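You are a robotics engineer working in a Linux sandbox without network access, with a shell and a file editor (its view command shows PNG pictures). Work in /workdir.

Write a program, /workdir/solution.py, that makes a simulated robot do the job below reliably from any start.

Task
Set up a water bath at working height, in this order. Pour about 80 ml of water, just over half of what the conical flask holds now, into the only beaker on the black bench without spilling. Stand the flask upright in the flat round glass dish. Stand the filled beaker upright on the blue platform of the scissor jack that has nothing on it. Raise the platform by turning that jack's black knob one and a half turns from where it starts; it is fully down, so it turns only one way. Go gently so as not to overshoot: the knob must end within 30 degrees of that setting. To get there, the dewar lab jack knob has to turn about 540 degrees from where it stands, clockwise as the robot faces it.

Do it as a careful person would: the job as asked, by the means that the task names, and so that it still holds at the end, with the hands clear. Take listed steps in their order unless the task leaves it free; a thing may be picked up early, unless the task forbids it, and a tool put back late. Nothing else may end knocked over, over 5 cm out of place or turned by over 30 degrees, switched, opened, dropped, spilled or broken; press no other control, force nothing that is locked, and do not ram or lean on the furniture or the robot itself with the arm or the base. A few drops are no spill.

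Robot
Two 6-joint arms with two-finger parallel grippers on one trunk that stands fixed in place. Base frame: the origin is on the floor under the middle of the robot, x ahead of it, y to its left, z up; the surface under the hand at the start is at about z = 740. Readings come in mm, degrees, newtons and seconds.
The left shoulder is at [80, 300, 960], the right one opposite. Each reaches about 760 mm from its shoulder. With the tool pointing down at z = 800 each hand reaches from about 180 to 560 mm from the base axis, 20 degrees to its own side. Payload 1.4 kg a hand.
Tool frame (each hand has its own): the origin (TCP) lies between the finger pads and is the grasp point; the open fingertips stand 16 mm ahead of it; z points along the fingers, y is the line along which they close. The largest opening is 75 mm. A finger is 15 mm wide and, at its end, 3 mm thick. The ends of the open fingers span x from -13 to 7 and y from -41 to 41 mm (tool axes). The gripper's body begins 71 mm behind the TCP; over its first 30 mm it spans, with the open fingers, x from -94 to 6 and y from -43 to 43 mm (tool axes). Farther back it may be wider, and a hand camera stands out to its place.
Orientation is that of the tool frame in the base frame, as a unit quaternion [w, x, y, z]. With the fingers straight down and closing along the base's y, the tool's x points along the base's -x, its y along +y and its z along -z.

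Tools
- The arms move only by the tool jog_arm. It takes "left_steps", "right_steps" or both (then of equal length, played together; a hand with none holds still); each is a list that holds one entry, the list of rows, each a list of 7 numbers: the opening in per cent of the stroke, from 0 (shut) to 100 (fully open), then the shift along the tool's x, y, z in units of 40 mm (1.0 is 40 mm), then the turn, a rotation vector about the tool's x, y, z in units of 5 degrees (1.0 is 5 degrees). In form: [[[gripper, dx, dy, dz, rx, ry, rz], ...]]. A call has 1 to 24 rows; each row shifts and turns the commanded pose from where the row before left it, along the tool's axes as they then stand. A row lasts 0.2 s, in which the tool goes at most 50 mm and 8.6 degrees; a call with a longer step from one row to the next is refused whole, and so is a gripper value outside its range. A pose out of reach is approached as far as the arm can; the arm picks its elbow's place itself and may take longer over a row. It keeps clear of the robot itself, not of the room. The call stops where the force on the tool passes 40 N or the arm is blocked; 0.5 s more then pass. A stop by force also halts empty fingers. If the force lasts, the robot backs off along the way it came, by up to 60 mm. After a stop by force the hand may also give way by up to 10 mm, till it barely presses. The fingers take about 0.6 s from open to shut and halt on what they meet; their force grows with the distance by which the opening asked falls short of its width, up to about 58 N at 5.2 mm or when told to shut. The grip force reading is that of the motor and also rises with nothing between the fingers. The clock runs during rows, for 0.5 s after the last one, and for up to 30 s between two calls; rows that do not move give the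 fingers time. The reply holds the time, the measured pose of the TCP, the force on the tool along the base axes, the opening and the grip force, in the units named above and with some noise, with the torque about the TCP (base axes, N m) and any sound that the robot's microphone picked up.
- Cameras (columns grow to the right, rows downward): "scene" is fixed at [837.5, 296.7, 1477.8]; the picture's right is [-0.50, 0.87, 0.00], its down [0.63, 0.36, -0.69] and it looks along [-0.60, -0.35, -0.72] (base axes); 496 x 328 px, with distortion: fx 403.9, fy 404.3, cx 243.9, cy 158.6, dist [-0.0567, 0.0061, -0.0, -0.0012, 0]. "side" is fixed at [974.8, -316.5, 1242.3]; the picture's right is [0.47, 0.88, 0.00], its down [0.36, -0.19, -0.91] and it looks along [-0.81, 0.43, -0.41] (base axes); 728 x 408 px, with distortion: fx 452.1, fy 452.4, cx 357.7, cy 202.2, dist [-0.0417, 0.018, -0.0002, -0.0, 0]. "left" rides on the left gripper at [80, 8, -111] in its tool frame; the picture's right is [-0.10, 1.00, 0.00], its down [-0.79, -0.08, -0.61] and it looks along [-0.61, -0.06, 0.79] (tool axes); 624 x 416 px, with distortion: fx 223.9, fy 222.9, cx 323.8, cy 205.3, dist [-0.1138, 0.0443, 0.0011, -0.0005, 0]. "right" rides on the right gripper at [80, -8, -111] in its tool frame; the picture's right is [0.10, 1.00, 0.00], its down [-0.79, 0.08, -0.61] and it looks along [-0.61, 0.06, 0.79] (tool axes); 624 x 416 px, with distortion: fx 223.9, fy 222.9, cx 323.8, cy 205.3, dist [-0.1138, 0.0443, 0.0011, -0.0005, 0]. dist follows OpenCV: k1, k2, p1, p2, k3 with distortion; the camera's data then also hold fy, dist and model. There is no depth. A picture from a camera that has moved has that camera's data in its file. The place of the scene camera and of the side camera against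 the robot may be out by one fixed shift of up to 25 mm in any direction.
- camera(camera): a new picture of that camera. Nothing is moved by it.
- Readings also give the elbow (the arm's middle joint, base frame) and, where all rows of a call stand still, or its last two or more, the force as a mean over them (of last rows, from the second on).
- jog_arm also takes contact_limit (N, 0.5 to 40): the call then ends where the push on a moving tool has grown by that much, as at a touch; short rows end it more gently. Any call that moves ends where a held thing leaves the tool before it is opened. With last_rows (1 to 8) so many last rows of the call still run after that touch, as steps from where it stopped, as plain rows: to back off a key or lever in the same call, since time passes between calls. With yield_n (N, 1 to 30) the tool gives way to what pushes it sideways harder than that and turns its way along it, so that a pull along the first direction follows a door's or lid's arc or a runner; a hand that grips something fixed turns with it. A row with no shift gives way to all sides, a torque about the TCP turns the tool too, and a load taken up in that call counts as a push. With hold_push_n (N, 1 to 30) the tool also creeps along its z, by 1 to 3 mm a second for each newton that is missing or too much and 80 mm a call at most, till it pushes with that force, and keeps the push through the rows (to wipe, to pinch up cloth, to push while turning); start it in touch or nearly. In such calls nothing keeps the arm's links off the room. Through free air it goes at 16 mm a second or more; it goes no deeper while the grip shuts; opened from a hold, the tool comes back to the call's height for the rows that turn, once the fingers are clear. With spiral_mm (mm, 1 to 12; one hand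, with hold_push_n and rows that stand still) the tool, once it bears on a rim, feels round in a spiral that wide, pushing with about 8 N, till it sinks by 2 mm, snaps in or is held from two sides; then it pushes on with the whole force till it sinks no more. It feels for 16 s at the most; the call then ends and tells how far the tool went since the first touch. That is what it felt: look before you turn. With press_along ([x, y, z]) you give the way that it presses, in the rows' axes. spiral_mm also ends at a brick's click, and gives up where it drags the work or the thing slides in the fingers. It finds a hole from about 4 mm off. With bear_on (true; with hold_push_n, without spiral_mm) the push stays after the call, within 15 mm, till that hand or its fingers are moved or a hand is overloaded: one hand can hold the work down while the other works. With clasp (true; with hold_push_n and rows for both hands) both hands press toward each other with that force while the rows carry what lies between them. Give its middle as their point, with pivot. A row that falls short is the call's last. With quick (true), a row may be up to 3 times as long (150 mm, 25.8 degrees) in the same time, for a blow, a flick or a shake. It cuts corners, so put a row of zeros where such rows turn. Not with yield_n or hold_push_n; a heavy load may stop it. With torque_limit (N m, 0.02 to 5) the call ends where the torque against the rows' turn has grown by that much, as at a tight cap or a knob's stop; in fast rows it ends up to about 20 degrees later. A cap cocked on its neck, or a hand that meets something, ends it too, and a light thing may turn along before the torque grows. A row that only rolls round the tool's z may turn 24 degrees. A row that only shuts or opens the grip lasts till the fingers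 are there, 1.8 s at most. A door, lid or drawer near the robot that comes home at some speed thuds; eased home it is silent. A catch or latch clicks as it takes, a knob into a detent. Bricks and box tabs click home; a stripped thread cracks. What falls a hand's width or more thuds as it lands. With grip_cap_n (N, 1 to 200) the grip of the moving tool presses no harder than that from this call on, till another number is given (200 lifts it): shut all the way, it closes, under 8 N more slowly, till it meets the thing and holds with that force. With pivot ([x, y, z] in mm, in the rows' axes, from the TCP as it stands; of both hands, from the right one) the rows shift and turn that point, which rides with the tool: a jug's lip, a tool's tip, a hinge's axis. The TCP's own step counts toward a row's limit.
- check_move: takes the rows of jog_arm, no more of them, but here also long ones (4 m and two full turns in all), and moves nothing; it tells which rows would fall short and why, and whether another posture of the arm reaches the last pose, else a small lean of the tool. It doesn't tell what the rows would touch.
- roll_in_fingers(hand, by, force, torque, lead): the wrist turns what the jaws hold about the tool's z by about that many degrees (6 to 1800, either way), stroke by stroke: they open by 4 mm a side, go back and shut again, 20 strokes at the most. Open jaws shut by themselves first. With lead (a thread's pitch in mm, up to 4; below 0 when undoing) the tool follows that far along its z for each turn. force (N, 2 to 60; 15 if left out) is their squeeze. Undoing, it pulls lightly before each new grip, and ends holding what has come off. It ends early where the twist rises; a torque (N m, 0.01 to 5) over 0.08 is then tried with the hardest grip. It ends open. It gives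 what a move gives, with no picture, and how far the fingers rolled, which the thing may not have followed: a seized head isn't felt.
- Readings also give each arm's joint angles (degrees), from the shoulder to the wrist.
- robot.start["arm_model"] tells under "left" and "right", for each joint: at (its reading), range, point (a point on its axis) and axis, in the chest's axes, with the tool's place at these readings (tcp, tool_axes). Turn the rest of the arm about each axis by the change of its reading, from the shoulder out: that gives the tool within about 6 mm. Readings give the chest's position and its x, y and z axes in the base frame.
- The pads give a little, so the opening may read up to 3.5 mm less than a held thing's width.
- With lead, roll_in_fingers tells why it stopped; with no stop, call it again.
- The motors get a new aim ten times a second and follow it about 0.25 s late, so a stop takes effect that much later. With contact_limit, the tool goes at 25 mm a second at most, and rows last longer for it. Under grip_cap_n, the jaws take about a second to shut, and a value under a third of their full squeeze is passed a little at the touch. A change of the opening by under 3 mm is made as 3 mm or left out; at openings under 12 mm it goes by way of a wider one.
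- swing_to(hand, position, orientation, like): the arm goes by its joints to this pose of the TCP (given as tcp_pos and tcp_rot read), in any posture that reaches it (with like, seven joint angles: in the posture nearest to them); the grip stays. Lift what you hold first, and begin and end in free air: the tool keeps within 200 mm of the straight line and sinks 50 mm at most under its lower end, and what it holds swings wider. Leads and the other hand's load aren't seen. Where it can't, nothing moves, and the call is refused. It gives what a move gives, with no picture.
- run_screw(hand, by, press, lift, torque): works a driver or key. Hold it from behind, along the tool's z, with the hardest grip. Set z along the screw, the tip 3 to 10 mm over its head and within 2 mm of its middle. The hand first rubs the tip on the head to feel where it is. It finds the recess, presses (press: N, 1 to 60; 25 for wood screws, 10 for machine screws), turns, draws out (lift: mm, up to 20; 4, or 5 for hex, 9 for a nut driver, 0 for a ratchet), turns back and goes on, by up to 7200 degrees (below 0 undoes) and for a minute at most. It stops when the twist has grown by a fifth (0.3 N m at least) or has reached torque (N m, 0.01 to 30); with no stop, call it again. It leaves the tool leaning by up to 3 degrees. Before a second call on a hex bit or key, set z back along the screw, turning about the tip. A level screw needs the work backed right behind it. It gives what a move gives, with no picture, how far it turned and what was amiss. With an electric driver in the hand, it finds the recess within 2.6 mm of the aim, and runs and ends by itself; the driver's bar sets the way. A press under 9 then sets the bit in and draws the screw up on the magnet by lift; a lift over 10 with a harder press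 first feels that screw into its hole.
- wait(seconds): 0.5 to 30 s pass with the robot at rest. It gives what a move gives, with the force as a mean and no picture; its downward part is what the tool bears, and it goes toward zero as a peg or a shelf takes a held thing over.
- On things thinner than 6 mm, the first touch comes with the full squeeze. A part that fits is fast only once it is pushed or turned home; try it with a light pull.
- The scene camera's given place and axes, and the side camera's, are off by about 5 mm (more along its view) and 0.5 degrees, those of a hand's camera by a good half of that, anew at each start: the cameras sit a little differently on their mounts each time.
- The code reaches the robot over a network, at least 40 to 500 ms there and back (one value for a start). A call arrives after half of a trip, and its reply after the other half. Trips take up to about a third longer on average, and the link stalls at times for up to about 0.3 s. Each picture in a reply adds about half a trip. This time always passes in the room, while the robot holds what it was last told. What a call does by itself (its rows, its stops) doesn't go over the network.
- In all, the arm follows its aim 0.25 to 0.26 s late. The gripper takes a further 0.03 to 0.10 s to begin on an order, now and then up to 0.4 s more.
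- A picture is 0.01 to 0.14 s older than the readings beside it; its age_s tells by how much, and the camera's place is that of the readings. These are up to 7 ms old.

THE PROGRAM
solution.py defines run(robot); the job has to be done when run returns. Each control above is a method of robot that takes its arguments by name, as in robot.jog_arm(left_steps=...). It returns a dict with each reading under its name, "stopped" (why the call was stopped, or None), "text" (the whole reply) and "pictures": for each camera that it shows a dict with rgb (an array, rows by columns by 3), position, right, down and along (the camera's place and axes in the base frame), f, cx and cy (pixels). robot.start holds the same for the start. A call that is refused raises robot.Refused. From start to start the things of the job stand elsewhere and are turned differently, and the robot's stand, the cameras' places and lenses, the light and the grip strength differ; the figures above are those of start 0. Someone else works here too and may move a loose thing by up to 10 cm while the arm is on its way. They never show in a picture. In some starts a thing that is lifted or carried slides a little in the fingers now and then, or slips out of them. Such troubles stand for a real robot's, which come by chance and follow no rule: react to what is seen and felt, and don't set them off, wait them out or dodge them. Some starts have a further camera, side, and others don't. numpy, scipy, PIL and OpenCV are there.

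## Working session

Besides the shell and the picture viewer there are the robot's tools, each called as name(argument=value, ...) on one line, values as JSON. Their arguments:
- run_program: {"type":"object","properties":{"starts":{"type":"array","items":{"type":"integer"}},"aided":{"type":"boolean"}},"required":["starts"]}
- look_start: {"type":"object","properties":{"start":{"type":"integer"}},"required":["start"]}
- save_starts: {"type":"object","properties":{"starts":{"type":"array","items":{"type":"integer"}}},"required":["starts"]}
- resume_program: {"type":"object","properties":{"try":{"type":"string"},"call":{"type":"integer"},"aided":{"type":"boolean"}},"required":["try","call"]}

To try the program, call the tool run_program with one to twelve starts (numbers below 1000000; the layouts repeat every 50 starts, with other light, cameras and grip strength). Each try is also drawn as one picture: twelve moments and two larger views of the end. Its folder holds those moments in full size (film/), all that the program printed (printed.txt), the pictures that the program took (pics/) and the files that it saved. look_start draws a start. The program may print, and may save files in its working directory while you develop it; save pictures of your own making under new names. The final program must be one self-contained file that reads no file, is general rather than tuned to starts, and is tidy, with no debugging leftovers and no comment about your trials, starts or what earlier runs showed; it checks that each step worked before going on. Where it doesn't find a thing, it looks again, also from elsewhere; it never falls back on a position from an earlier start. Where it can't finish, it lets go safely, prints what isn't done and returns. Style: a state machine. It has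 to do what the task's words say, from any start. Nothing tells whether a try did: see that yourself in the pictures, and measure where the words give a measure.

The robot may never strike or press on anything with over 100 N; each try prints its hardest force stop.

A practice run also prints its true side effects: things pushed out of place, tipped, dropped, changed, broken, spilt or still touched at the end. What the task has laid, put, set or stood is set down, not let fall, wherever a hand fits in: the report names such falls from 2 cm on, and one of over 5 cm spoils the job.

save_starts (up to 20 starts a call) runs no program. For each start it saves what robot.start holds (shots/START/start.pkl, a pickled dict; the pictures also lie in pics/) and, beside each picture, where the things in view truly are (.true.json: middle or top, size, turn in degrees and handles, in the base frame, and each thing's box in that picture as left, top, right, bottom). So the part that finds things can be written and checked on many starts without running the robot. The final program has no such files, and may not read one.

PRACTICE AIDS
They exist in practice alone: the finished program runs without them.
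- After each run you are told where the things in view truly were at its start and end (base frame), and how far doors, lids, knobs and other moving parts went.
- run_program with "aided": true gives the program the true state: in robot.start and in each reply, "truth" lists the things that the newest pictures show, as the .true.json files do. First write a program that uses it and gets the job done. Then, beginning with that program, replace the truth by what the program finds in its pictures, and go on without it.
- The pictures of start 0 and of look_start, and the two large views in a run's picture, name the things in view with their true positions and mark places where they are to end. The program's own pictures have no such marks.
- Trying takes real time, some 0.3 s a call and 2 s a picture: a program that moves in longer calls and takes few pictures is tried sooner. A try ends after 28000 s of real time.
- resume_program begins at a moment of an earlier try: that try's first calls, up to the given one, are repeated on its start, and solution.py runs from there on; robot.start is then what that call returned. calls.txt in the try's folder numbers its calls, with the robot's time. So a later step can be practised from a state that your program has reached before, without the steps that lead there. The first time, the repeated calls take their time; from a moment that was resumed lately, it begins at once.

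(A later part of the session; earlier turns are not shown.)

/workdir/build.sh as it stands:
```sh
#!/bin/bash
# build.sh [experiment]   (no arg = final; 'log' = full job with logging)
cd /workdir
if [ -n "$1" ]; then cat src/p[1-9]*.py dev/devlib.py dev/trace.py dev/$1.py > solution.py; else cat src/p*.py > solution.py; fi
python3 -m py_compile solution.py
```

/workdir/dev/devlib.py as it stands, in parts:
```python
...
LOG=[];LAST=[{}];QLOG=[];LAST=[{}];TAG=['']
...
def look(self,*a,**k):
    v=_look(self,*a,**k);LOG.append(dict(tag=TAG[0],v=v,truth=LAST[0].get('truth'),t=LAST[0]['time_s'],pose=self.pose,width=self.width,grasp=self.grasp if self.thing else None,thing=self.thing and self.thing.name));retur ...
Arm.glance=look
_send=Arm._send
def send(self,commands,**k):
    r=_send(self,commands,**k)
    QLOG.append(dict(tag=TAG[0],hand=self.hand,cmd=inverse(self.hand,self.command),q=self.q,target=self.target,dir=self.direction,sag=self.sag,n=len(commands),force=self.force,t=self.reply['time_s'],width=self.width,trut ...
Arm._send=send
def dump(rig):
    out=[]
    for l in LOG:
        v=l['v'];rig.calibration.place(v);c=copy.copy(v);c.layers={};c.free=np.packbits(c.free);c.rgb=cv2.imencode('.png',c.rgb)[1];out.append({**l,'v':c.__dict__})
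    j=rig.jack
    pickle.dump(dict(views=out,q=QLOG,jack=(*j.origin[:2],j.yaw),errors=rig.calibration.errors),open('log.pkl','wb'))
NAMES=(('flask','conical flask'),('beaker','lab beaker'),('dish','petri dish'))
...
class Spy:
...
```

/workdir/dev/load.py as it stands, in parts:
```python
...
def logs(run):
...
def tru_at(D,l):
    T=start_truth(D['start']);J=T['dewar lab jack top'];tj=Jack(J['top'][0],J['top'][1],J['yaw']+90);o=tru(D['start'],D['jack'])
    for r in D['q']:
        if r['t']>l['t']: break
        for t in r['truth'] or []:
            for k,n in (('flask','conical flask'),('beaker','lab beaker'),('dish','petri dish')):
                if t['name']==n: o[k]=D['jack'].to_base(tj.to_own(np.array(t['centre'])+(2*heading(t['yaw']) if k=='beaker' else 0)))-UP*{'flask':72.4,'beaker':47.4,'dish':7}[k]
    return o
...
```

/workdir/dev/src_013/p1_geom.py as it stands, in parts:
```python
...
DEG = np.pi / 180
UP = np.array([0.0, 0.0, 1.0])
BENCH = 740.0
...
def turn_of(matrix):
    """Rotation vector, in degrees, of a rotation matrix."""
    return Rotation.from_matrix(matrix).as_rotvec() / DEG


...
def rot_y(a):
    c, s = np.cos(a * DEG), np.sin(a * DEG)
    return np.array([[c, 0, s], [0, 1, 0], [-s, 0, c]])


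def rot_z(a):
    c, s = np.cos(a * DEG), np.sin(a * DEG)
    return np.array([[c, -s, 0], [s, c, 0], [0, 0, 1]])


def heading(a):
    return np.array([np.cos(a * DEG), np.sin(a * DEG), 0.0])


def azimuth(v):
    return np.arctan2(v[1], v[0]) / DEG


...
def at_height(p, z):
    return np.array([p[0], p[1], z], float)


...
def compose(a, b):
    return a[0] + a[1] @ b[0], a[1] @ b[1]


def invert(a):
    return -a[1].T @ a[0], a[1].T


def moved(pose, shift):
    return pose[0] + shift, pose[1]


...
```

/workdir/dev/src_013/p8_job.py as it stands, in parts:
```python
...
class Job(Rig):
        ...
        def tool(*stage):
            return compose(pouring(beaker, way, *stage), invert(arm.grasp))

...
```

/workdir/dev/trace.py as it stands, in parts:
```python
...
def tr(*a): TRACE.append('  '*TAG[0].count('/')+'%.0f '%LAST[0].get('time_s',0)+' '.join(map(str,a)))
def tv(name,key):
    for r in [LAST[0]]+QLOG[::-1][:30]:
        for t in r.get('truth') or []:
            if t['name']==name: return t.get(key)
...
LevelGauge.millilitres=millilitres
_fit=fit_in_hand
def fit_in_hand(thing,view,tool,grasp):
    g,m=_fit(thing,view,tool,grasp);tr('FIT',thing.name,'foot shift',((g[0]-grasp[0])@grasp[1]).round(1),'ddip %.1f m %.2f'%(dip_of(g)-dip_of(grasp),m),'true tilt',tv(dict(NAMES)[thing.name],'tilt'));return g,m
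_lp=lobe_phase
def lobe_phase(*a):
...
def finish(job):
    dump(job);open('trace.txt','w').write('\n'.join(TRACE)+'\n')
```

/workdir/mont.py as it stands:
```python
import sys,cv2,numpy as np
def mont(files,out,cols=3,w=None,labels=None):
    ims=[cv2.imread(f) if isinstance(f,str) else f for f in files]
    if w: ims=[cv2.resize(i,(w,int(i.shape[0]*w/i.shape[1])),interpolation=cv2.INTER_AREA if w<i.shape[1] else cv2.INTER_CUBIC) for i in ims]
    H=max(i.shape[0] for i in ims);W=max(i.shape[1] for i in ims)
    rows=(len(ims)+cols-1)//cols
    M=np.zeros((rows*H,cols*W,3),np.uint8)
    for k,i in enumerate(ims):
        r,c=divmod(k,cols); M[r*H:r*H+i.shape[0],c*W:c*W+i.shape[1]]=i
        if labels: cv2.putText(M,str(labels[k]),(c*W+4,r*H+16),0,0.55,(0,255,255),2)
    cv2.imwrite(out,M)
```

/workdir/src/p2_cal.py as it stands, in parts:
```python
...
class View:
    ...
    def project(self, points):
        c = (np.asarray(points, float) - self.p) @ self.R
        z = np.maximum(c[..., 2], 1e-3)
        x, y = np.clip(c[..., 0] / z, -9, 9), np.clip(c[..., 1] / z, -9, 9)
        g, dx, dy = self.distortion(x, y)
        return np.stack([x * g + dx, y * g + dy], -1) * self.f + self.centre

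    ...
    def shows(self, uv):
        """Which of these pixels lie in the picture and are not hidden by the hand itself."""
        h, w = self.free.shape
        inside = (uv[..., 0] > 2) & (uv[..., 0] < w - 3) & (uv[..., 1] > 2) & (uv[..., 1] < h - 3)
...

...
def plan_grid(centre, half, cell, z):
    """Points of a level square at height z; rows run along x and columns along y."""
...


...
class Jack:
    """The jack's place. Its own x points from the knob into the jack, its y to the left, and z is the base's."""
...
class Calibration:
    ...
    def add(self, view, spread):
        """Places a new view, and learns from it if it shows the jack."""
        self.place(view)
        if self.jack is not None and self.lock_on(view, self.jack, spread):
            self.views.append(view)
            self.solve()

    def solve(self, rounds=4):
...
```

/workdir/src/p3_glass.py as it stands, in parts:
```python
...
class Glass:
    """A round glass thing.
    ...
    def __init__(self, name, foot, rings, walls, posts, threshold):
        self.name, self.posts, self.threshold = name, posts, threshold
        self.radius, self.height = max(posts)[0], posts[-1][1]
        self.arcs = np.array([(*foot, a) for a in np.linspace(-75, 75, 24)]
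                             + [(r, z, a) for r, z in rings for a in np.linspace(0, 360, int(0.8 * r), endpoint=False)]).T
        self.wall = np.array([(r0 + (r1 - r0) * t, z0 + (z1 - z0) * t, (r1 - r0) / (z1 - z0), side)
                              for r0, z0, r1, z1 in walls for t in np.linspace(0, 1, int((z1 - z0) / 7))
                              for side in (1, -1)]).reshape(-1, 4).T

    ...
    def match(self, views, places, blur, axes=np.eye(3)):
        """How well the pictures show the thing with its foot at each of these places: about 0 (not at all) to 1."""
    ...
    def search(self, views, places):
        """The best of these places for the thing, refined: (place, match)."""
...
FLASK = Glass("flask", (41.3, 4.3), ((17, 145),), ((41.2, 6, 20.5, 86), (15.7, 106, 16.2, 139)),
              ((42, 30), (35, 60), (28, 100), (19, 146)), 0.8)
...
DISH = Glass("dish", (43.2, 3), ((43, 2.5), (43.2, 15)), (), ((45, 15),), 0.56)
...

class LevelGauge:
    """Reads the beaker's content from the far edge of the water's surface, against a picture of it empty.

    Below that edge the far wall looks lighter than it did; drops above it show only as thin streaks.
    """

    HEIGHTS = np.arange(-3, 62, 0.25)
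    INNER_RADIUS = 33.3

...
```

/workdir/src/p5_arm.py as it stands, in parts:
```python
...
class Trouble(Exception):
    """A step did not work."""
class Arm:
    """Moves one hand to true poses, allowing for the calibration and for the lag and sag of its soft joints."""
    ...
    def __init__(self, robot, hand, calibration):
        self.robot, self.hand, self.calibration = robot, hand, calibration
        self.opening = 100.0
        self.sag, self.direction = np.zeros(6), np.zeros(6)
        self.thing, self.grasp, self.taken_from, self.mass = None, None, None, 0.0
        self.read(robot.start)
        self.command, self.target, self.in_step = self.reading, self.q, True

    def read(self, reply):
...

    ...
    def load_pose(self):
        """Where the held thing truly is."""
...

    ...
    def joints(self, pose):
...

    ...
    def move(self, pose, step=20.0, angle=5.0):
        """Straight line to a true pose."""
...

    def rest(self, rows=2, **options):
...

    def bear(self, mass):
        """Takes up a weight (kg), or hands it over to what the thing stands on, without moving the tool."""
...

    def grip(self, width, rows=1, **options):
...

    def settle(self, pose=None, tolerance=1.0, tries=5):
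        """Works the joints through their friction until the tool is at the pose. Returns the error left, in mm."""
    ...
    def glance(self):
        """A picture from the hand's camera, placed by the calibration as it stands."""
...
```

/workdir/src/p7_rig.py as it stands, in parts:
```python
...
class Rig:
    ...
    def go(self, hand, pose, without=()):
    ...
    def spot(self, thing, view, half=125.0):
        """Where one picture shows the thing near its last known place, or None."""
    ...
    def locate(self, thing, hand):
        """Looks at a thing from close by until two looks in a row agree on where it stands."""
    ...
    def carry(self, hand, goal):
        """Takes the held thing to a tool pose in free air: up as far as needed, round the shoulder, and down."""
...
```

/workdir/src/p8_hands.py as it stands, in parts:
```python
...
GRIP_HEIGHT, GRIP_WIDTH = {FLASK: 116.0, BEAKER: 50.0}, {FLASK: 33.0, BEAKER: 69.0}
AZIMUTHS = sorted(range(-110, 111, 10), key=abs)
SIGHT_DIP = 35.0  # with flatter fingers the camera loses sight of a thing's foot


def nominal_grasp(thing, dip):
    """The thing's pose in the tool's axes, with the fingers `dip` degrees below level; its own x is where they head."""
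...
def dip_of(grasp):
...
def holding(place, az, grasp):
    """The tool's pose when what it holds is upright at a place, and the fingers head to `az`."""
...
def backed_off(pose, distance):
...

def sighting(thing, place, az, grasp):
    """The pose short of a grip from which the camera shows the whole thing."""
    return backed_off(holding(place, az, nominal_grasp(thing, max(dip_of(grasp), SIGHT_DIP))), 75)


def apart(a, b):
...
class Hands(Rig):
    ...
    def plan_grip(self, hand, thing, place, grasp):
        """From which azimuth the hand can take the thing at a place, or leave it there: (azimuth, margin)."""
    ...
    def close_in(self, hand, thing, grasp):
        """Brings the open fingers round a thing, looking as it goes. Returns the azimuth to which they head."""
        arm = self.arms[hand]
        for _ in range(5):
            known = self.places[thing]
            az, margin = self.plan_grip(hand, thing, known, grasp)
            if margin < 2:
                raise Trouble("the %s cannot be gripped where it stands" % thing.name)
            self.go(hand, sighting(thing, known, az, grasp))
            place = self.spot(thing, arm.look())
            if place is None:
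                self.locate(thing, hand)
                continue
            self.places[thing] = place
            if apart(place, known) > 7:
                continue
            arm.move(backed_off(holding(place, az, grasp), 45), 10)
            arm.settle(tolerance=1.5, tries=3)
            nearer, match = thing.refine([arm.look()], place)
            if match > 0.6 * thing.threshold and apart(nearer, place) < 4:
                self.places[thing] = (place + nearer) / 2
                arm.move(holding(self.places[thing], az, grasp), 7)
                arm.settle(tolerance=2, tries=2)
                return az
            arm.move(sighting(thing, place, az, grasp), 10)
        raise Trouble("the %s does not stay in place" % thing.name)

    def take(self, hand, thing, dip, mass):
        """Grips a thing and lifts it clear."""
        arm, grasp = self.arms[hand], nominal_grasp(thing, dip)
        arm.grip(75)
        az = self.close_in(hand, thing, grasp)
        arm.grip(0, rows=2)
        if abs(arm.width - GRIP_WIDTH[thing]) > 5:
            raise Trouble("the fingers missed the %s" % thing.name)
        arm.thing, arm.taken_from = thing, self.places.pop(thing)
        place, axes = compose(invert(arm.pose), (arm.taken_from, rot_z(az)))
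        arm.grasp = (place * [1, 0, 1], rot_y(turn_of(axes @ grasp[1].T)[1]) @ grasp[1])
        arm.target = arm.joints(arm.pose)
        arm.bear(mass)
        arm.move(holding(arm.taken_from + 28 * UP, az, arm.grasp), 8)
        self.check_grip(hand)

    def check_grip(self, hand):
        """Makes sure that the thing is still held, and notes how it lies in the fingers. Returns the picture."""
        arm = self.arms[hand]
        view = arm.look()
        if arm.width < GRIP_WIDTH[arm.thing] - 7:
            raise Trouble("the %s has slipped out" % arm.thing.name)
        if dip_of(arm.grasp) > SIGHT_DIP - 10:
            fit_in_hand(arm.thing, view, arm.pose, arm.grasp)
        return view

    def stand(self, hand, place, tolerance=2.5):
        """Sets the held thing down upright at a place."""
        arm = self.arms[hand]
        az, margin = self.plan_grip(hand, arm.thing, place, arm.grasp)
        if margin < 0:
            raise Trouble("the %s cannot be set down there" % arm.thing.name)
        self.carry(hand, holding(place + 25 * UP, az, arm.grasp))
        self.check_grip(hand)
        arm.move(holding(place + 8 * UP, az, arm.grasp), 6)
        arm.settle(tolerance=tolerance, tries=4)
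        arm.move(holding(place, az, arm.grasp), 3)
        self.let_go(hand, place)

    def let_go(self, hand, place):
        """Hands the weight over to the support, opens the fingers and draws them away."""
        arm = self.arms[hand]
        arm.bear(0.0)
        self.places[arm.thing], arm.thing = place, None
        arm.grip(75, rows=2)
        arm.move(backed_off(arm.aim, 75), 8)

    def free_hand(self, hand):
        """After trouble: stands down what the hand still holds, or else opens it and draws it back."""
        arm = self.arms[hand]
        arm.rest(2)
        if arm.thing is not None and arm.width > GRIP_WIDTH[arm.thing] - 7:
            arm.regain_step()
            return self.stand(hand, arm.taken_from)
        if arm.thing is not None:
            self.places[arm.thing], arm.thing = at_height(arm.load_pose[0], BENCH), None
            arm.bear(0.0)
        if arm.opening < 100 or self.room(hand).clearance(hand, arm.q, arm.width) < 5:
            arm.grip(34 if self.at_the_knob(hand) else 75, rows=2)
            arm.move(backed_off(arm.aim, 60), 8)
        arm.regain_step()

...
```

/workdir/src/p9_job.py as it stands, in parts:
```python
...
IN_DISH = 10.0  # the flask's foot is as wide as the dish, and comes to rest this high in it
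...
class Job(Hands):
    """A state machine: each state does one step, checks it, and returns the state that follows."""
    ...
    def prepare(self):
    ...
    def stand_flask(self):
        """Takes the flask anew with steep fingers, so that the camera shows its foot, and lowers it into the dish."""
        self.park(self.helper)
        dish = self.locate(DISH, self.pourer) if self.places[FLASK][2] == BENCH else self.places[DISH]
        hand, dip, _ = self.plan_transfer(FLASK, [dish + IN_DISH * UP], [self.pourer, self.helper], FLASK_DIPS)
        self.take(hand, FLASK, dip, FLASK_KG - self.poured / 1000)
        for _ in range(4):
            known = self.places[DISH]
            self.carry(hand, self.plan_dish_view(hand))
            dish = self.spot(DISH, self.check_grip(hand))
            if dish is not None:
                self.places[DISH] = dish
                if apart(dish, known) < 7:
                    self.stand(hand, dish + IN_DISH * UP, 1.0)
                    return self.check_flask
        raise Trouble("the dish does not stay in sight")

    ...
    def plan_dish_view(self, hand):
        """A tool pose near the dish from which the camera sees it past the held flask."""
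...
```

```bash
cd /workdir; python3 - <<'E'
import re
def sub(f,a,b):
    s=open(f).read();assert s.count(a)==1,(f,a,s.count(a));open(f,'w').write(s.replace(a,b))
# light copies in the calibration
sub('src/p2_cal.py','''            self.views.append(view)
            self.solve()
''','''            kept = copy.copy(view)
            kept.rgb, kept.free, kept.layers = None, None, {}
            self.views.append(kept)
            self.solve()
            view.p, view.R, view.slack = kept.p, kept.R, kept.slack
''') if 'self.views.append(view)' in open('src/p2_cal.py').read() else sub('src/p1_geom.py','xxx','')
s=open('src/p3_glass.py').read()
a=s.index('def fit_in_hand');b=s.index('class LevelGauge')
s=s[:a]+'''HELD_FLASK = Glass("flask", FLASK.foot, ((17.3, 144.5), (17.3, 145.5), (17.3, 146.5)), FLASK.walls, FLASK.posts, 0.8)


def fit_in_hand(thing, view, tool, grasp, pivots, slides, asides, blur):
    """The best match for a held thing, among these turns about the pads and shifts up its axis and aside: (match, grasp)."""
    shifted = grasp[0] + np.array([slide * grasp[1][:, 2] + (0, aside, 0) for slide in slides for aside in asides])
    fits = []
    for pivot in pivots:
        places, axes = shifted @ rot_y(pivot).T, rot_y(pivot) @ grasp[1]
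        score = thing.match([view], tool[0] + places @ tool[1].T, blur, tool[1] @ axes)
        fits.append((float(score.max()), (places[score.argmax()], axes)))
    return max(fits, key=lambda fit: fit[0])


'''+s[b:]
s=s.replace('''        self.name, self.posts, self.threshold = name, posts, threshold
''','''        self.name, self.foot, self.walls, self.posts, self.threshold = name, foot, walls, posts, threshold
''').replace('0.56)\n\n\nHELD_FLASK','0.56)\nHELD_FLASK')
open('src/p3_glass.py','w').write(s)

f='src/p8_hands.py'
sub(f,'''SIGHT_DIP = 35.0  # with flatter fingers the camera loses sight of a thing's foot
''','''SIGHT_DIP = 32.0  # with flatter fingers the camera does not show the foot of a held thing
TO_THE_BEAD = 26.0  # a flask that slides through the fingers is caught by its bead
''')
sub(f,'''def sighting(thing, place, az, grasp):
    """The pose short of a grip from which the camera shows the whole thing."""
    return backed_off(holding(place, az, nominal_grasp(thing, max(dip_of(grasp), SIGHT_DIP))), 75)
''','''def sighting(place, az, grasp, distance=75.0):
    """A pose short of a grip, with the fingers dipped so far that the camera shows the whole thing."""
    p, R = backed_off(holding(place, az, grasp), distance)
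    return p, R @ rot_y(max(10.0, 43 - dip_of(grasp)))
''')
sub(f,'sighting(thing, place, az, grasp)\n\n        return','sighting(place, az, grasp)\n\n        return')
sub(f,'self.go(hand, sighting(thing, known, az, grasp))','self.go(hand, sighting(known, az, grasp))')
sub(f,'arm.move(backed_off(holding(place, az, grasp), 45), 10)','arm.move(sighting(place, az, grasp, 48), 10)')
sub(f,'arm.move(sighting(thing, place, az, grasp), 10)','arm.move(sighting(place, az, grasp), 10)')
s=open(f).read()
a=s.index('    def take(');b=s.index('    def let_go(')
s=s[:a]+'''    def take(self, hand, thing, dip, mass):
        """Grips a thing and lifts it clear."""
        arm, grasp = self.arms[hand], nominal_grasp(thing, dip)
        arm.grip(75)
        az = self.close_in(hand, thing, grasp)
        arm.grip(0, rows=2)
        if abs(arm.width - GRIP_WIDTH[thing]) > 5:
            raise Trouble("the fingers missed the %s" % thing.name)
        arm.thing, arm.taken_from, arm.held_width = thing, self.places.pop(thing), arm.width
        place, axes = compose(invert(arm.pose), (arm.taken_from, rot_z(az)))
        arm.grasp = (place * [1, 0, 1], rot_y(turn_of(axes @ grasp[1].T)[1]) @ grasp[1])
        arm.target = arm.joints(arm.pose)
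        arm.bear(mass)
        arm.move(holding(arm.taken_from + 28 * UP, az, arm.grasp), 8)
        self.check_grip(hand)

    def follow_load(self, hand):
        """Looks how the held thing lies in the fingers now. Returns the picture, and whether it has slid down."""
        arm = self.arms[hand]
        view = arm.look()
        if arm.width < arm.held_width - 7:
            raise Trouble("the %s has slipped out" % arm.thing.name)
        whole = dip_of(arm.grasp) > SIGHT_DIP
        shape, pivots = HELD_FLASK if arm.thing is FLASK else arm.thing, range(-12, 13, 2) if whole else (-3, 0, 3)
        kept, lower = (fit_in_hand(shape, view, arm.pose, arm.grasp, pivots, slides, (-1, 0, 1), 1.2)
                       for slides in (np.arange(-6, 8, 1.5), np.arange(-36, -11, 1.5)))
        slid = lower[0] > kept[0] + 0.07
        if arm.thing is FLASK and arm.width > arm.held_width + 1.2:
            slid, arm.grasp = True, (arm.grasp[0] - TO_THE_BEAD * arm.grasp[1][:, 2], arm.grasp[1])
        elif slid:
            arm.grasp = lower[1]
        elif whole and arm.thing is FLASK:
            arm.grasp = fit_in_hand(FLASK, view, arm.pose, arm.grasp, np.arange(-16, 16.1, 0.5), [0], np.arange(-3, 3.1, 0.5), 0.8)[1]
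        elif whole and abs(dip_of(kept[1]) - dip_of(arm.grasp)) > 5:
            arm.grasp = kept[1]
        arm.held_width = arm.width
        return view, slid

    def check_grip(self, hand):
        """Makes sure that the thing is still held as it was taken. Returns the picture."""
        view, slid = self.follow_load(hand)
        if slid:
            raise Trouble("the %s has slid in the fingers" % self.arms[hand].thing.name)
        return view

    def bring(self, hand, place, height):
        """Carries the held thing to hang upright over a place. Returns the azimuth to which the fingers head."""
        arm = self.arms[hand]
        az, margin = self.plan_grip(hand, arm.thing, place, arm.grasp)
        if margin < 0:
            raise Trouble("the %s cannot be set down there" % arm.thing.name)
        self.carry(hand, holding(place + height * UP, az, arm.grasp))
        return az

    def stand(self, hand, place):
        """Sets the held thing down upright at a place."""
        arm = self.arms[hand]
        foot, axes = arm.load_pose
        if apart(foot, place) < 15 and foot[2] < place[2] + 12:
            az = azimuth(axes[:, 0])
        else:
            az = self.bring(hand, place, 28)
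            self.follow_load(hand)
        arm.move(holding(place + 8 * UP, az, arm.grasp), 6)
        arm.settle(tolerance=2.5, tries=4)
        arm.move(holding(place, az, arm.grasp), 3)
        self.let_go(hand, place)

'''+s[b:]
s=s.replace('arm.width > GRIP_WIDTH[arm.thing] - 7','arm.width > arm.held_width - 7')
open(f,'w').write(s)
sub('src/p5_arm.py','self.thing, self.grasp, self.taken_from, self.mass = None, None, None, 0.0','self.thing, self.grasp, self.taken_from, self.mass, self.held_width = None, None, None, 0.0, 0.0')
sub('src/p9_job.py','self.stand(hand, dish + IN_DISH * UP, 1.0)','self.stand(hand, dish + IN_DISH * UP)')
# dev
s=open('dev/trace.py').read()
a=s.index('_fit=fit_in_hand');b=s.index('_lp=lobe_phase')
s=s[:a]+'''_fit=fit_in_hand
def fit_in_hand(thing,view,tool,grasp,*a):
    m,g=_fit(thing,view,tool,grasp,*a);tr('FIT',thing.name,'foot shift',((g[0]-grasp[0])@grasp[1]).round(1),'ddip %.1f m %.2f'%(dip_of(g)-dip_of(grasp),m),'true tilt',tv(dict(NAMES)[thing.name],'tilt'));return m,g
'''+s[b:]
open('dev/trace.py','w').write(s)
s=open('dev/devlib.py').read()
s=s.replace("LOG.append(dict(tag=TAG[0],v=v,","c=copy.copy(v);c.layers={};c.free=np.packbits(c.free);c.rgb=cv2.imencode('.png',c.rgb)[1];LOG.append(dict(tag=TAG[0],v=c,")
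s=s.replace("v=l['v'];rig.calibration.place(v);c=copy.copy(v);c.layers={};c.free=np.packbits(c.free);c.rgb=cv2.imencode('.png',c.rgb)[1];out.append({**l,'v':c.__dict__})","out.append({**l,'v':l['v'].__dict__})")
s=s.replace("Arm.glance=look\n","""Arm.glance=look
_look2=Arm.look
def look2(self,*a,**k):
    v=_look2(self,*a,**k);l=LOG[-1];l['v'].p,l['v'].R,l['v'].slack=v.p,v.R,v.slack;l['pose']=self.pose;j=self.calibration.jack;l['jack']=j and (*j.origin[:2],j.yaw);return v
Arm.look=look2
""")
open('dev/devlib.py','w').write(s)
E
grep -n "kept = copy" src/*.py
cat > dev/e6.py <<'E'
def run(robot):
    job=JOB[0]=Job(Spy(robot))
    try:
        job.prepare();h=job.pourer;arm=job.arms[h];job.locate(DISH,h)
        def T():
            arm.glance();return np.array(tv('conical flask','centre')),np.array(tv('petri dish','centre'))
        job.take(h,FLASK,55,.26)
        for rep in range(3):
            job.carry(h,job.plan_dish_view(h));d=job.spot(DISH,job.check_grip(h))
            if d is None: print('no dish');continue
            dish=job.places[DISH]=d
            az=job.bring(h,dish,30)
            for e in ((8,0),(0,0),(0,4.5),(-4,-2),(0,-8),(4,-2),(-7,3))[:7 if rep<2 else 2]:
                aim=dish+rot_z(az)@[*e,0]
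                arm.move(holding(aim+20*UP,az,arm.grasp),5);arm.settle(tries=3);f0,d0=T();h0=arm.load_pose[0]-aim
                arm.move(moved(arm.aim,-15*UP),2.5);arm.rest(2);f,d=T();p,R=arm.load_pose
                print(rep,e,'hover true',((f0-d0)@rot_z(az)).round(),'enc',(h0@rot_z(az)).round(1),'| pressed',((f-d)@rot_z(az)).round(),'H %.1f'%(p[2]-BENCH),'encxy',((p-aim)@rot_z(az))[:2].round(1),'lean %.1f/%d'%(np.arccos(R[2,2])/DEG,tv('conical flask','tilt')),'dish',((d-d0)@rot_z(az))[:2].round(),'Fz',arm.force[2])
            arm.move(moved(arm.aim,25*UP),5)
        job.stand(h,arm.taken_from)
    except Exception as e: print(repr(e))
    finally: finish(job)
E
./build.sh e6
```

```text
src/p2_cal.py:255:            kept = copy.copy(view)
```

run_program(starts=[0,9], aided=true)

```text
start 0: the program ran to its end; ended at 249 s after 201 calls; force stops 0; side effects: none; picture: runs/019_start0/film.png
truly, at the start (base frame, mm): conical flask middle [536.0, -155.0, 812.0], turned -92.0 degrees; lab beaker middle [490.0, 248.0, 787.0], turned -87.0 degrees; petri dish middle [384.0, -174.0, 747.0], turned -127.0 degrees; dewar lab jack top top [480.0, 0.0, 796.0], turned -90.0 degrees; dewar lab jack knob middle [383.0, 0.0, 768.0], turned to -0.0 degrees (shut 0.0, open 5040.0); lid middle [540.0, 360.0, 829.0], turned -90.0 degrees; silica sand jar middle [540.0, 360.0, 786.0], turned -90.0 degrees; lid middle [540.0, 440.0, 829.0], turned -90.0 degrees; soapy water tray middle [528.0, -400.0, 761.0], turned -90.0 degrees; silica gel jar middle [540.0, 440.0, 786.0], turned -90.0 degrees; wiping cloth middle [357.0, 478.0, 741.0], its own corners [[234.0, 604.0, 741.0], [230.0, 365.0, 741.0], [471.0, 358.0, 741.0], [476.0, 597.0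, 741.0]], 100% lying open; front organiser lid middle [647.0, 277.0, 896.0], turned to -0.0 degrees (shut 0.0, open 100.0); second organiser lid middle [704.0, 277.0, 896.0], turned to -0.0 degrees (shut 0.0, open 100.0); ultrasonic cleaner start key middle [704.0, -293.0, 815.0], slid to -0.0 (shut 0.0, open 2.0); lab thermometer middle [260.0, -550.0, 745.0], turned -90.0 degrees; dewar lab jack thrust collar middle [390.0, 0.0, 768.0], slid to -0.0 (shut -2.0, open 70.0)
truly, at the end (base frame, mm): conical flask middle [535.0, -154.0, 812.0], turned -92.0 degrees; lab beaker middle [490.0, 248.0, 787.0], turned -87.0 degrees; petri dish middle [398.0, -174.0, 747.0], turned -122.0 degrees; dewar lab jack top top [480.0, 0.0, 796.0], turned -90.0 degrees; dewar lab jack knob middle [383.0, 0.0, 768.0], turned to -0.0 degrees (shut 0.0, open 5040.0); dewar lab jack platform middle [480.0, 0.0, 793.0], slid to -0.0 (shut 0.0, open 126.0); dewar lab jack upper outer arm middle [512.0, 0.0, 779.0], turned to -0.0 degrees (shut -2.0, open 62.0); dewar lab jack upper inner arm middle [448.0, 0.0, 779.0], turned to -0.0 degrees (shut -2.0, open 62.0); dewar lab jack lower outer arm middle [524.0, 0.0, 764.0], turned to -0.0 degrees (shut -2.0, open 62.0); dewar lab jack lower inner arm middle [436.0, 0.0, 764.0], turned to -0.0 degrees (shut -2.0, open 62.0); dewar lab jack middle [480.0, 0.0, 748.0], turned -90.0 degrees; dewar lab jack thrust collar middle [390.0, 0.0, 768.0], slid to -0.0 (shut -2.0, open 70.0); ultrasonic cleaner start key middle [704.0, -293.0, 815.0], slid to -0.0 (shut 0.0, open 2.0); lid middle [540.0, 360.0, 829.0], turned -90.0 degrees; soapy water tray middle [528.0, -400.0, 761.0], turned -90.0 degrees; lid middle [540.0, 440.0, 829.0], turned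 -90.0 degrees
truly, parts that move: dewar lab jack knob turns from 0 (shut) to 5040 (open) degrees: -0 at the start, -0 to -0 on the way, -0 at the end; front organiser lid turns from 0 (shut) to 100 (open) degrees: -0 at the start, -0 to -0 on the way, -0 at the end; second organiser lid turns from 0 (shut) to 100 (open) degrees: -0 at the start, -0 to -0 on the way, -0 at the end; ultrasonic cleaner start key slides from 0 (shut) to 2 (open) mm: -0 at the start, -0 to -0 on the way, -0 at the end; dewar lab jack thrust collar slides from -2 (shut) to 70 (open) mm: -0 at the start, -0 to -0 on the way, -0 at the end; dewar lab jack platform slides from 0 (shut) to 126 (open) mm: -0 at the start, -0 to -0 on the way, -0 at the end; dewar lab jack lower inner arm turns from -2 (shut) to 62 (open) degrees: -0 at the start, -0 to -0 on the way, -0 at the end; dewar lab jack upper outer arm turns from -2 (shut) to 62 (open) degrees: -0 at the start, -0 to -0 on the way, -0 at the end
0 (8, 0) hover true [ 9. -1. 85.] enc [ 0.6  0.2 20. ] | pressed [16. -2. 80.] H 13.6 encxy [ 8.9 -0.6] lean 1.7/1 dish [0. 0.] Fz 3.03
0 (0, 0) hover true [ 1. -3. 85.] enc [ 0.3 -0.2 20. ] | pressed [ 1. -0. 77.] H 11.6 encxy [ 3.8 -0.7] lean 0.6/0 dish [ 3. -2.] Fz 4.63
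0 (0, 4.5) hover true [-2.  3. 85.] enc [-0.1 -1.9 19.6] | pressed [ 1.  2. 78.] H 12.4 encxy [ 3.3 -3.1] lean 0.8/0 dish [0. 1.] Fz 3.79
0 (-4, -2) hover true [-7. -5. 85.] enc [-0.3 -1.1 19.5] | pressed [-4. -4. 79.] H 13.6 encxy [ 4.4 -0.7] lean 0.8/0 dish [0. 0.] Fz 6.11
0 (0, -8) hover true [-4. -9. 85.] enc [-0.4 -0.7 20. ] | pressed [-0. -9. 80.] H 13.7 encxy [ 4.6 -1.6] lean 0.7/0 dish [0. 0.] Fz 4.83
0 (4, -2) hover true [ 2. -2. 87.] enc [ 2.8  1.5 22.7] | pressed [ 0.  0. 77.] H 11.4 encxy [1.1 1.9] lean 0.6/1 dish [ 1. -0.] Fz 3.65
0 (-7, 3) hover true [-11.   2.  85.] enc [ 0.5 -0.7 19.6] | pressed [-10.   3.  79.] H 13.6 encxy [ 2.9 -0.9] lean 0.7/0 dish [ 1. -0.] Fz 8.05
1 (8, 0) hover true [10. -2. 85.] enc [-0.2  0.3 20.3] | pressed [18. -2. 80.] H 13.9 encxy [10. -1.] lean 1.5/1 dish [0. 0.] Fz 3.22
1 (0, 0) hover true [ 1. -3. 85.] enc [-0.6  0.7 19.8] | pressed [ 1.  1. 78.] H 12.1 encxy [2.7 1. ] lean 0.4/0 dish [ 2. -2.] Fz 3.0
1 (0, 4.5) hover true [-3.  4. 82.] enc [-2.3 -0.  17.1] | pressed [ 4.  4. 79.] H 13.3 encxy [ 6.6 -0.1] lean 1.0/1 dish [1. 1.] Fz 5.2
1 (-4, -2) hover true [-7. -2. 85.] enc [-0.8 -0.3 20.4] | pressed [-3. -3. 80.] H 14.3 encxy [ 4.  -0.8] lean 0.8/1 dish [0. 0.] Fz 5.63
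1 (0, -8) hover true [-5. -9. 84.] enc [-2.2 -0.  19.6] | pressed [-1. -8. 80.] H 13.8 encxy [3.2 0.5] lean 0.8/0 dish [0. 0.] Fz 7.45
1 (4, -2) hover true [ 1. -3. 84.] enc [-0.1  0.1 19.5] | pressed [ 0.  0. 77.] H 11.4 encxy [3.4 1. ] lean 0.8/1 dish [ 3. -2.] Fz 3.13
1 (-7, 3) hover true [-9.  5. 87.] enc [ 3.8  2.1 23.1] | pressed [-7.  5. 80.] H 14.5 encxy [5.1 1. ] lean 1.2/1 dish [0. 0.] Fz 5.16
2 (8, 0) hover true [ 9. -1. 85.] enc [ 0.3 -0.8 19.7] | pressed [17. -1. 79.] H 14.0 encxy [10. -0.] lean 1.6/1 dish [0. 1.] Fz 3.19
2 (0, 0) hover true [ 1. -1. 85.] enc [ 0.5 -0.1 20. ] | pressed [ 0.  0. 77.] H 11.6 encxy [ 1.5 -0.4] lean 0.7/0 dish [ 1. -1.] Fz 4.05

start 9: the program ran to its end; ended at 260 s after 201 calls; force stops 0; side effects: none; picture: runs/019_start9/film.png
truly, at the start (base frame, mm): conical flask middle [627.0, -212.0, 812.0], turned 88.0 degrees; lab beaker middle [416.0, 193.0, 787.0], turned 73.0 degrees; petri dish middle [522.0, -310.0, 747.0], turned -172.0 degrees; dewar lab jack top top [580.0, 0.0, 796.0], turned -90.0 degrees; dewar lab jack knob middle [483.0, 0.0, 768.0], turned to -0.0 degrees (shut 0.0, open 5040.0); wiping cloth middle [457.0, 478.0, 741.0], its own corners [[334.0, 604.0, 741.0], [330.0, 365.0, 741.0], [571.0, 358.0, 741.0], [576.0, 597.0, 741.0]], 100% lying open; lid middle [640.0, 360.0, 829.0], turned -90.0 degrees; silica sand jar middle [640.0, 360.0, 786.0], turned -90.0 degrees; lid middle [640.0, 440.0, 829.0], turned -90.0 degrees; soapy water tray middle [628.0, -400.0, 761.0], turned -90.0 degrees; lab thermometer middle [360.0, -550.0, 745.0], turned -90.0 degrees; silica gel jar middle [640.0, 440.0, 786.0], turned -90.0 degrees; marker pen middle [430.0, -600.0,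 749.0], turned -90.0 degrees; dewar lab jack thrust collar middle [490.0, 0.0, 768.0], slid to -0.0 (shut -2.0, open 70.0); front organiser lid middle [747.0, 277.0, 896.0], turned to -0.0 degrees (shut 0.0, open 100.0); dewar lab jack lower inner arm middle [536.0, 0.0, 764.0], turned to -0.0 degrees (shut -2.0, open 62.0)
truly, at the end (base frame, mm): conical flask middle [625.0, -212.0, 812.0], turned 87.0 degrees; lab beaker middle [416.0, 193.0, 787.0], turned 73.0 degrees; petri dish middle [528.0, -313.0, 747.0], turned -171.0 degrees; dewar lab jack top top [580.0, 0.0, 796.0], turned -90.0 degrees; dewar lab jack knob middle [483.0, 0.0, 768.0], turned to -0.0 degrees (shut 0.0, open 5040.0); soapy water tray middle [628.0, -400.0, 761.0], turned -90.0 degrees; dewar lab jack platform middle [580.0, 0.0, 793.0], slid to -0.0 (shut 0.0, open 126.0); dewar lab jack upper inner arm middle [548.0, 0.0, 779.0], turned to -0.0 degrees (shut -2.0, open 62.0); ultrasonic cleaner start key middle [804.0, -293.0, 815.0], slid to -0.0 (shut 0.0, open 2.0); dewar lab jack upper outer arm middle [612.0, 0.0, 779.0], turned to -0.0 degrees (shut -2.0, open 62.0); dewar lab jack lower inner arm middle [536.0, 0.0, 764.0], turned to -0.0 degrees (shut -2.0, open 62.0); dewar lab jack lower outer arm middle [624.0, 0.0, 764.0], turned to -0.0 degrees (shut -2.0, open 62.0); dewar lab jack thrust collar middle [490.0, 0.0, 768.0], slid to -0.0 (shut -2.0, open 70.0); dewar lab jack middle [580.0, 0.0, 748.0], turned -90.0 degrees; foam pad middle [812.0, -384.0, 882.0]; slit foam collar middle [815.0, -386.0, 907.0]
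truly, parts that move: dewar lab jack knob turns from 0 (shut) to 5040 (open) degrees: -0 at the start, -0 to -0 on the way, -0 at the end; dewar lab jack thrust collar slides from -2 (shut) to 70 (open) mm: -0 at the start, -0 to -0 on the way, -0 at the end; front organiser lid turns from 0 (shut) to 100 (open) degrees: -0 at the start, -0 to -0 on the way, -0 at the end; dewar lab jack lower inner arm turns from -2 (shut) to 62 (open) degrees: -0 at the start, -0 to -0 on the way, -0 at the end; dewar lab jack upper inner arm turns from -2 (shut) to 62 (open) degrees: -0 at the start, -0 to -0 on the way, -0 at the end; dewar lab jack platform slides from 0 (shut) to 126 (open) mm: -0 at the start, -0 to -0 on the way, -0 at the end; dewar lab jack upper outer arm turns from -2 (shut) to 62 (open) degrees: -0 at the start, -0 to -0 on the way, -0 at the end; dewar lab jack lower outer arm turns from -2 (shut) to 62 (open) degrees: -0 at the start, -0 to -0 on the way, -0 at the end
0 (8, 0) hover true [ 6. -3. 86.] enc [-1.8  0.5 20.5] | pressed [11. -2. 79.] H 12.8 encxy [3.9 1.2] lean 0.6/0 dish [0. 0.] Fz 1.16
0 (0, 0) hover true [-1. -2. 86.] enc [-0.1  0.1 20. ] | pressed [ 1. -1. 78.] H 11.1 encxy [1.5 0.5] lean 0.6/0 dish [0. 0.] Fz 0.97
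0 (0, 4.5) hover true [-1.  3. 86.] enc [-0.6  0.2 19.9] | pressed [ 1.  2. 78.] H 11.3 encxy [ 1.9 -0.3] lean 0.5/0 dish [0. 0.] Fz 1.01
0 (-4, -2) hover true [-6. -5. 86.] enc [-1.2 -0.5 19.9] | pressed [-3. -5. 79.] H 12.9 encxy [ 3.8 -0.4] lean 1.2/0 dish [0. 0.] Fz 1.56
0 (0, -8) hover true [ -3. -10.  83.] enc [-2.9 -1.2 16.9] | pressed [ -2. -10.  79.] H 13.4 encxy [ 2.6 -1.4] lean 0.9/1 dish [ 2. -1.] Fz 3.33
0 (4, -2) hover true [ 1. -4. 85.] enc [ 1.1  0.3 19.1] | pressed [ 2. -2. 78.] H 11.9 encxy [4.  0.4] lean 0.8/2 dish [ 2. -1.] Fz 2.77
0 (-7, 3) hover true [-8.  4. 86.] enc [ 1.2  0.7 20.8] | pressed [-5.  4. 79.] H 12.9 encxy [5.7 1.5] lean 1.4/2 dish [0. 0.] Fz 1.4
1 (8, 0) hover true [ 8. -4. 86.] enc [ 0.5 -0.4 20.5] | pressed [13. -4. 80.] H 13.2 encxy [ 6.9 -0. ] lean 1.1/1 dish [0. 0.] Fz 1.49
1 (0, 0) hover true [-1. -3. 87.] enc [-0.6  0.5 20.7] | pressed [ 0. -2. 78.] H 11.7 encxy [2.4 0.7] lean 0.5/0 dish [1. 0.] Fz 1.45
1 (0, 4.5) hover true [-1.  2. 87.] enc [ 0.7  0.5 20.4] | pressed [ 1.  1. 78.] H 11.2 encxy [ 3.  -0.2] lean 0.8/0 dish [0. 0.] Fz 0.95
1 (-4, -2) hover true [-5. -4. 87.] enc [ 0.2  0.5 20.6] | pressed [-2. -4. 80.] H 13.1 encxy [ 4.8 -0.5] lean 1.0/0 dish [0. 0.] Fz 1.2
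1 (0, -8) hover true [ -1. -10.  86.] enc [ 0.7  0.4 20.2] | pressed [  4. -10.  80.] H 13.0 encxy [ 8.1 -0.2] lean 1.5/0 dish [ 0. -1.] Fz 2.21
1 (4, -2) hover true [ 2. -5. 86.] enc [-0.6 -0.1 20.2] | pressed [ 2. -5. 80.] H 13.5 encxy [ 4.  -0.7] lean 0.7/1 dish [3. 0.] Fz 2.42
1 (-7, 3) hover true [-13.  -0.  86.] enc [-0.4 -0.6 19.8] | pressed [-10.   1.  79.] H 12.9 encxy [ 4.4 -0.6] lean 1.0/2 dish [1. 0.] Fz 1.96
2 (8, 0) hover true [ 8. -2. 85.] enc [ 0.2  1.  19.3] | pressed [13. -2. 80.] H 13.1 encxy [6.9 1.6] lean 1.4/1 dish [0. 0.] Fz 1.74
2 (0, 0) hover true [-1. -3. 86.] enc [-0.6 -2.2 20.4] | pressed [ 1. -1. 78.] H 11.6 encxy [ 3.3 -1.5] lean 0.8/0 dish [ 1. -1.] Fz 0.3
```

```bash
cd /workdir
cat > dev/h5.py <<'E'
exec(open('/workdir/dev/load.py').read())
for run in sys.argv[1:]:
    D=logs(run)
    for i,l in enumerate(D['views']):
        v=l['v']
        if v.name!='right' or 'find_jack' in l['tag'] or 'fill' in l['tag'] or 'knob' in l['tag'] or not l['tag']: continue
        if l.get('jack'): D['jack']=Jack(*l['jack'])
        t=tru_at(D,l);d=at_height(t['dish'],BENCH)
        if np.linalg.norm((t['flask']-d)[:2])<70 or not v.shows(v.project(d+np.array([48*heading(a) for a in range(0,360,45)]))).all(): continue
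        p,m=DISH.search([v],plan_grid(d,9,3,BENCH).reshape(-1,3))
        az=azimuth(d-v.p);s=''
        if l['thing']=='flask':
            g=fit_in_hand(FLASK,v,l['pose'],l['grasp'],np.arange(-6,6.1,.5),[0],np.arange(-3,3.1,.5),.8)[1];s='flask err %s'%(compose(l['pose'],g)[0]-t['flask'])[:2].round(1)
        print(run,i,l['tag'][-22:],'m %.2f'%m,'err',(p-d)[:2].round(1),'view frame',((p-d)@rot_z(az))[:2].round(1),'uv',v.project(d).round(),'dist %.0f'%np.linalg.norm(d-v.p),s);v.layers={}
    del D
E
OMP_NUM_THREADS=1 python3 dev/h5.py 019_start0 019_start9 018_start3 015_start2 015_start6 016_start2 2>&1 | cut -c1-220
```

```text
019_start0 8 prepare/survey m 0.86 err [ 1.  -0.8] view frame [-0.1 -1.2] uv [366. 125.] dist 346 
019_start0 9 prepare/survey m 0.81 err [0.2 0.8] view frame [0.3 0.7] uv [362.  87.] dist 316 
019_start0 10 locate m 0.82 err [ 0.2 -1. ] view frame [-0.1 -1. ] uv [327. 116.] dist 265 
019_start0 14 check_grip m 0.83 err [ 1.2 -1. ] view frame [-0.2 -1.6] uv [440.  75.] dist 279 flask err [ 1.1 -1.2]
019_start0 29 check_grip m 0.84 err [ 2. -1.] view frame [ 0.3 -2.2] uv [437.  85.] dist 284 flask err [ 0.4 -1.6]
019_start0 44 check_grip m 0.77 err [ 0.8 -0.5] view frame [-0.  -0.9] uv [436.  78.] dist 284 flask err [ 1.1 -2.6]
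019_start9 8 prepare/survey m 0.88 err [0.2 2.5] view frame [0.7 2.4] uv [269.  85.] dist 321 
019_start9 9 prepare/survey m 0.80 err [0.8 2.2] view frame [-0.6  2.3] uv [273. 136.] dist 359 
019_start9 10 locate m 0.85 err [0.5 1.2] view frame [0.5 1.3] uv [320. 112.] dist 269 
019_start9 14 check_grip m 0.89 err [ 0.8 -2.5] view frame [-0.8 -2.5] uv [432.  84.] dist 277 flask err [ 1.5 -2.5]
019_start9 29 check_grip m 0.92 err [ 0.2 -2.2] view frame [-1.1 -2. ] uv [434.  81.] dist 279 flask err [-4. -1.]
019_start9 44 check_grip m 0.91 err [-0.2 -2.8] view frame [-1.7 -2.1] uv [436.  80.] dist 280 flask err [-2. -2.]
018_start3 8 prepare/survey m 0.84 err [ 0.8 -0.5] view frame [ 0.  -0.9] uv [358. 111.] dist 333 
018_start3 9 prepare/survey m 0.84 err [0.  1.2] view frame [-0.2  1.2] uv [337.  89.] dist 315 
018_start3 51 stand_flask/locate m 0.82 err [-0.2 -0.5] view frame [-0.4 -0.4] uv [323. 113.] dist 272 
018_start3 55 stand_flask/check_grip m 0.89 err [-0.2 -1.5] view frame [-1.3 -0.8] uv [433.  87.] dist 282 flask err [-1.1 -2.3]
015_start2 8 prepare/survey m 0.86 err [-0.2 -0.5] view frame [-0.6 -0.1] uv [359.  80.] dist 314 
015_start2 9 prepare/survey m 0.88 err [-0.2  0.8] view frame [-0.5  0.6] uv [311.  71.] dist 303 
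015_start2 10 stand_flask/locate m 0.88 err [-0.8  0.5] view frame [-0.7  0.6] uv [322. 114.] dist 270 
015_start2 14 stand_flask/check_grip m 0.86 err [-0.2 -2.8] view frame [-2.1 -1.7] uv [435.  78.] dist 280 flask err [-1.5 -3.2]
015_start2 21 check_grip m 0.81 err [-0.8 -2.2] view frame [-2.1 -1.1] uv [431.  85.] dist 284 flask err [-1.1 -2.3]
015_start2 28 check_grip m 0.86 err [-0.2 -2.8] view frame [-2.1 -1.8] uv [434.  80.] dist 283 flask err [-1.1 -1.6]
015_start2 35 check_grip m 0.84 err [-0.8 -2.8] view frame [-2.5 -1.4] uv [434.  76.] dist 285 flask err [ 2.3 -2. ]
015_start6 8 prepare/survey m 0.91 err [ 0.  -0.2] view frame [-0.2 -0. ] uv [412.  78.] dist 328 
015_start6 10 stand_flask/locate m 0.88 err [-0.5 -0.8] view frame [-0.7 -0.5] uv [322. 108.] dist 269 
015_start6 14 stand_flask/check_grip m 0.90 err [ 2.2 -1. ] view frame [ 0.3 -2.4] uv [431.  81.] dist 280 flask err [-1.9 -1.7]
015_start6 21 check_grip m 0.89 err [ 1.8 -0.5] view frame [ 0.5 -1.8] uv [433.  84.] dist 277 flask err [5.8 0.2]
016_start2 8 prepare/survey m 0.85 err [ 0.2 -0.8] view frame [-0.5 -0.6] uv [358.  81.] dist 314 
016_start2 9 prepare/survey m 0.87 err [0. 1.] view frame [-0.4  0.9] uv [311.  71.] dist 303 
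016_start2 10 locate m 0.89 err [-1.  0.] view frame [-1.   0.2] uv [323. 114.] dist 269 
016_start2 14 check_grip m 0.83 err [ 0.  -2.2] view frame [-1.6 -1.6] uv [435.  75.] dist 280 flask err [-1.4 -2.9]
```

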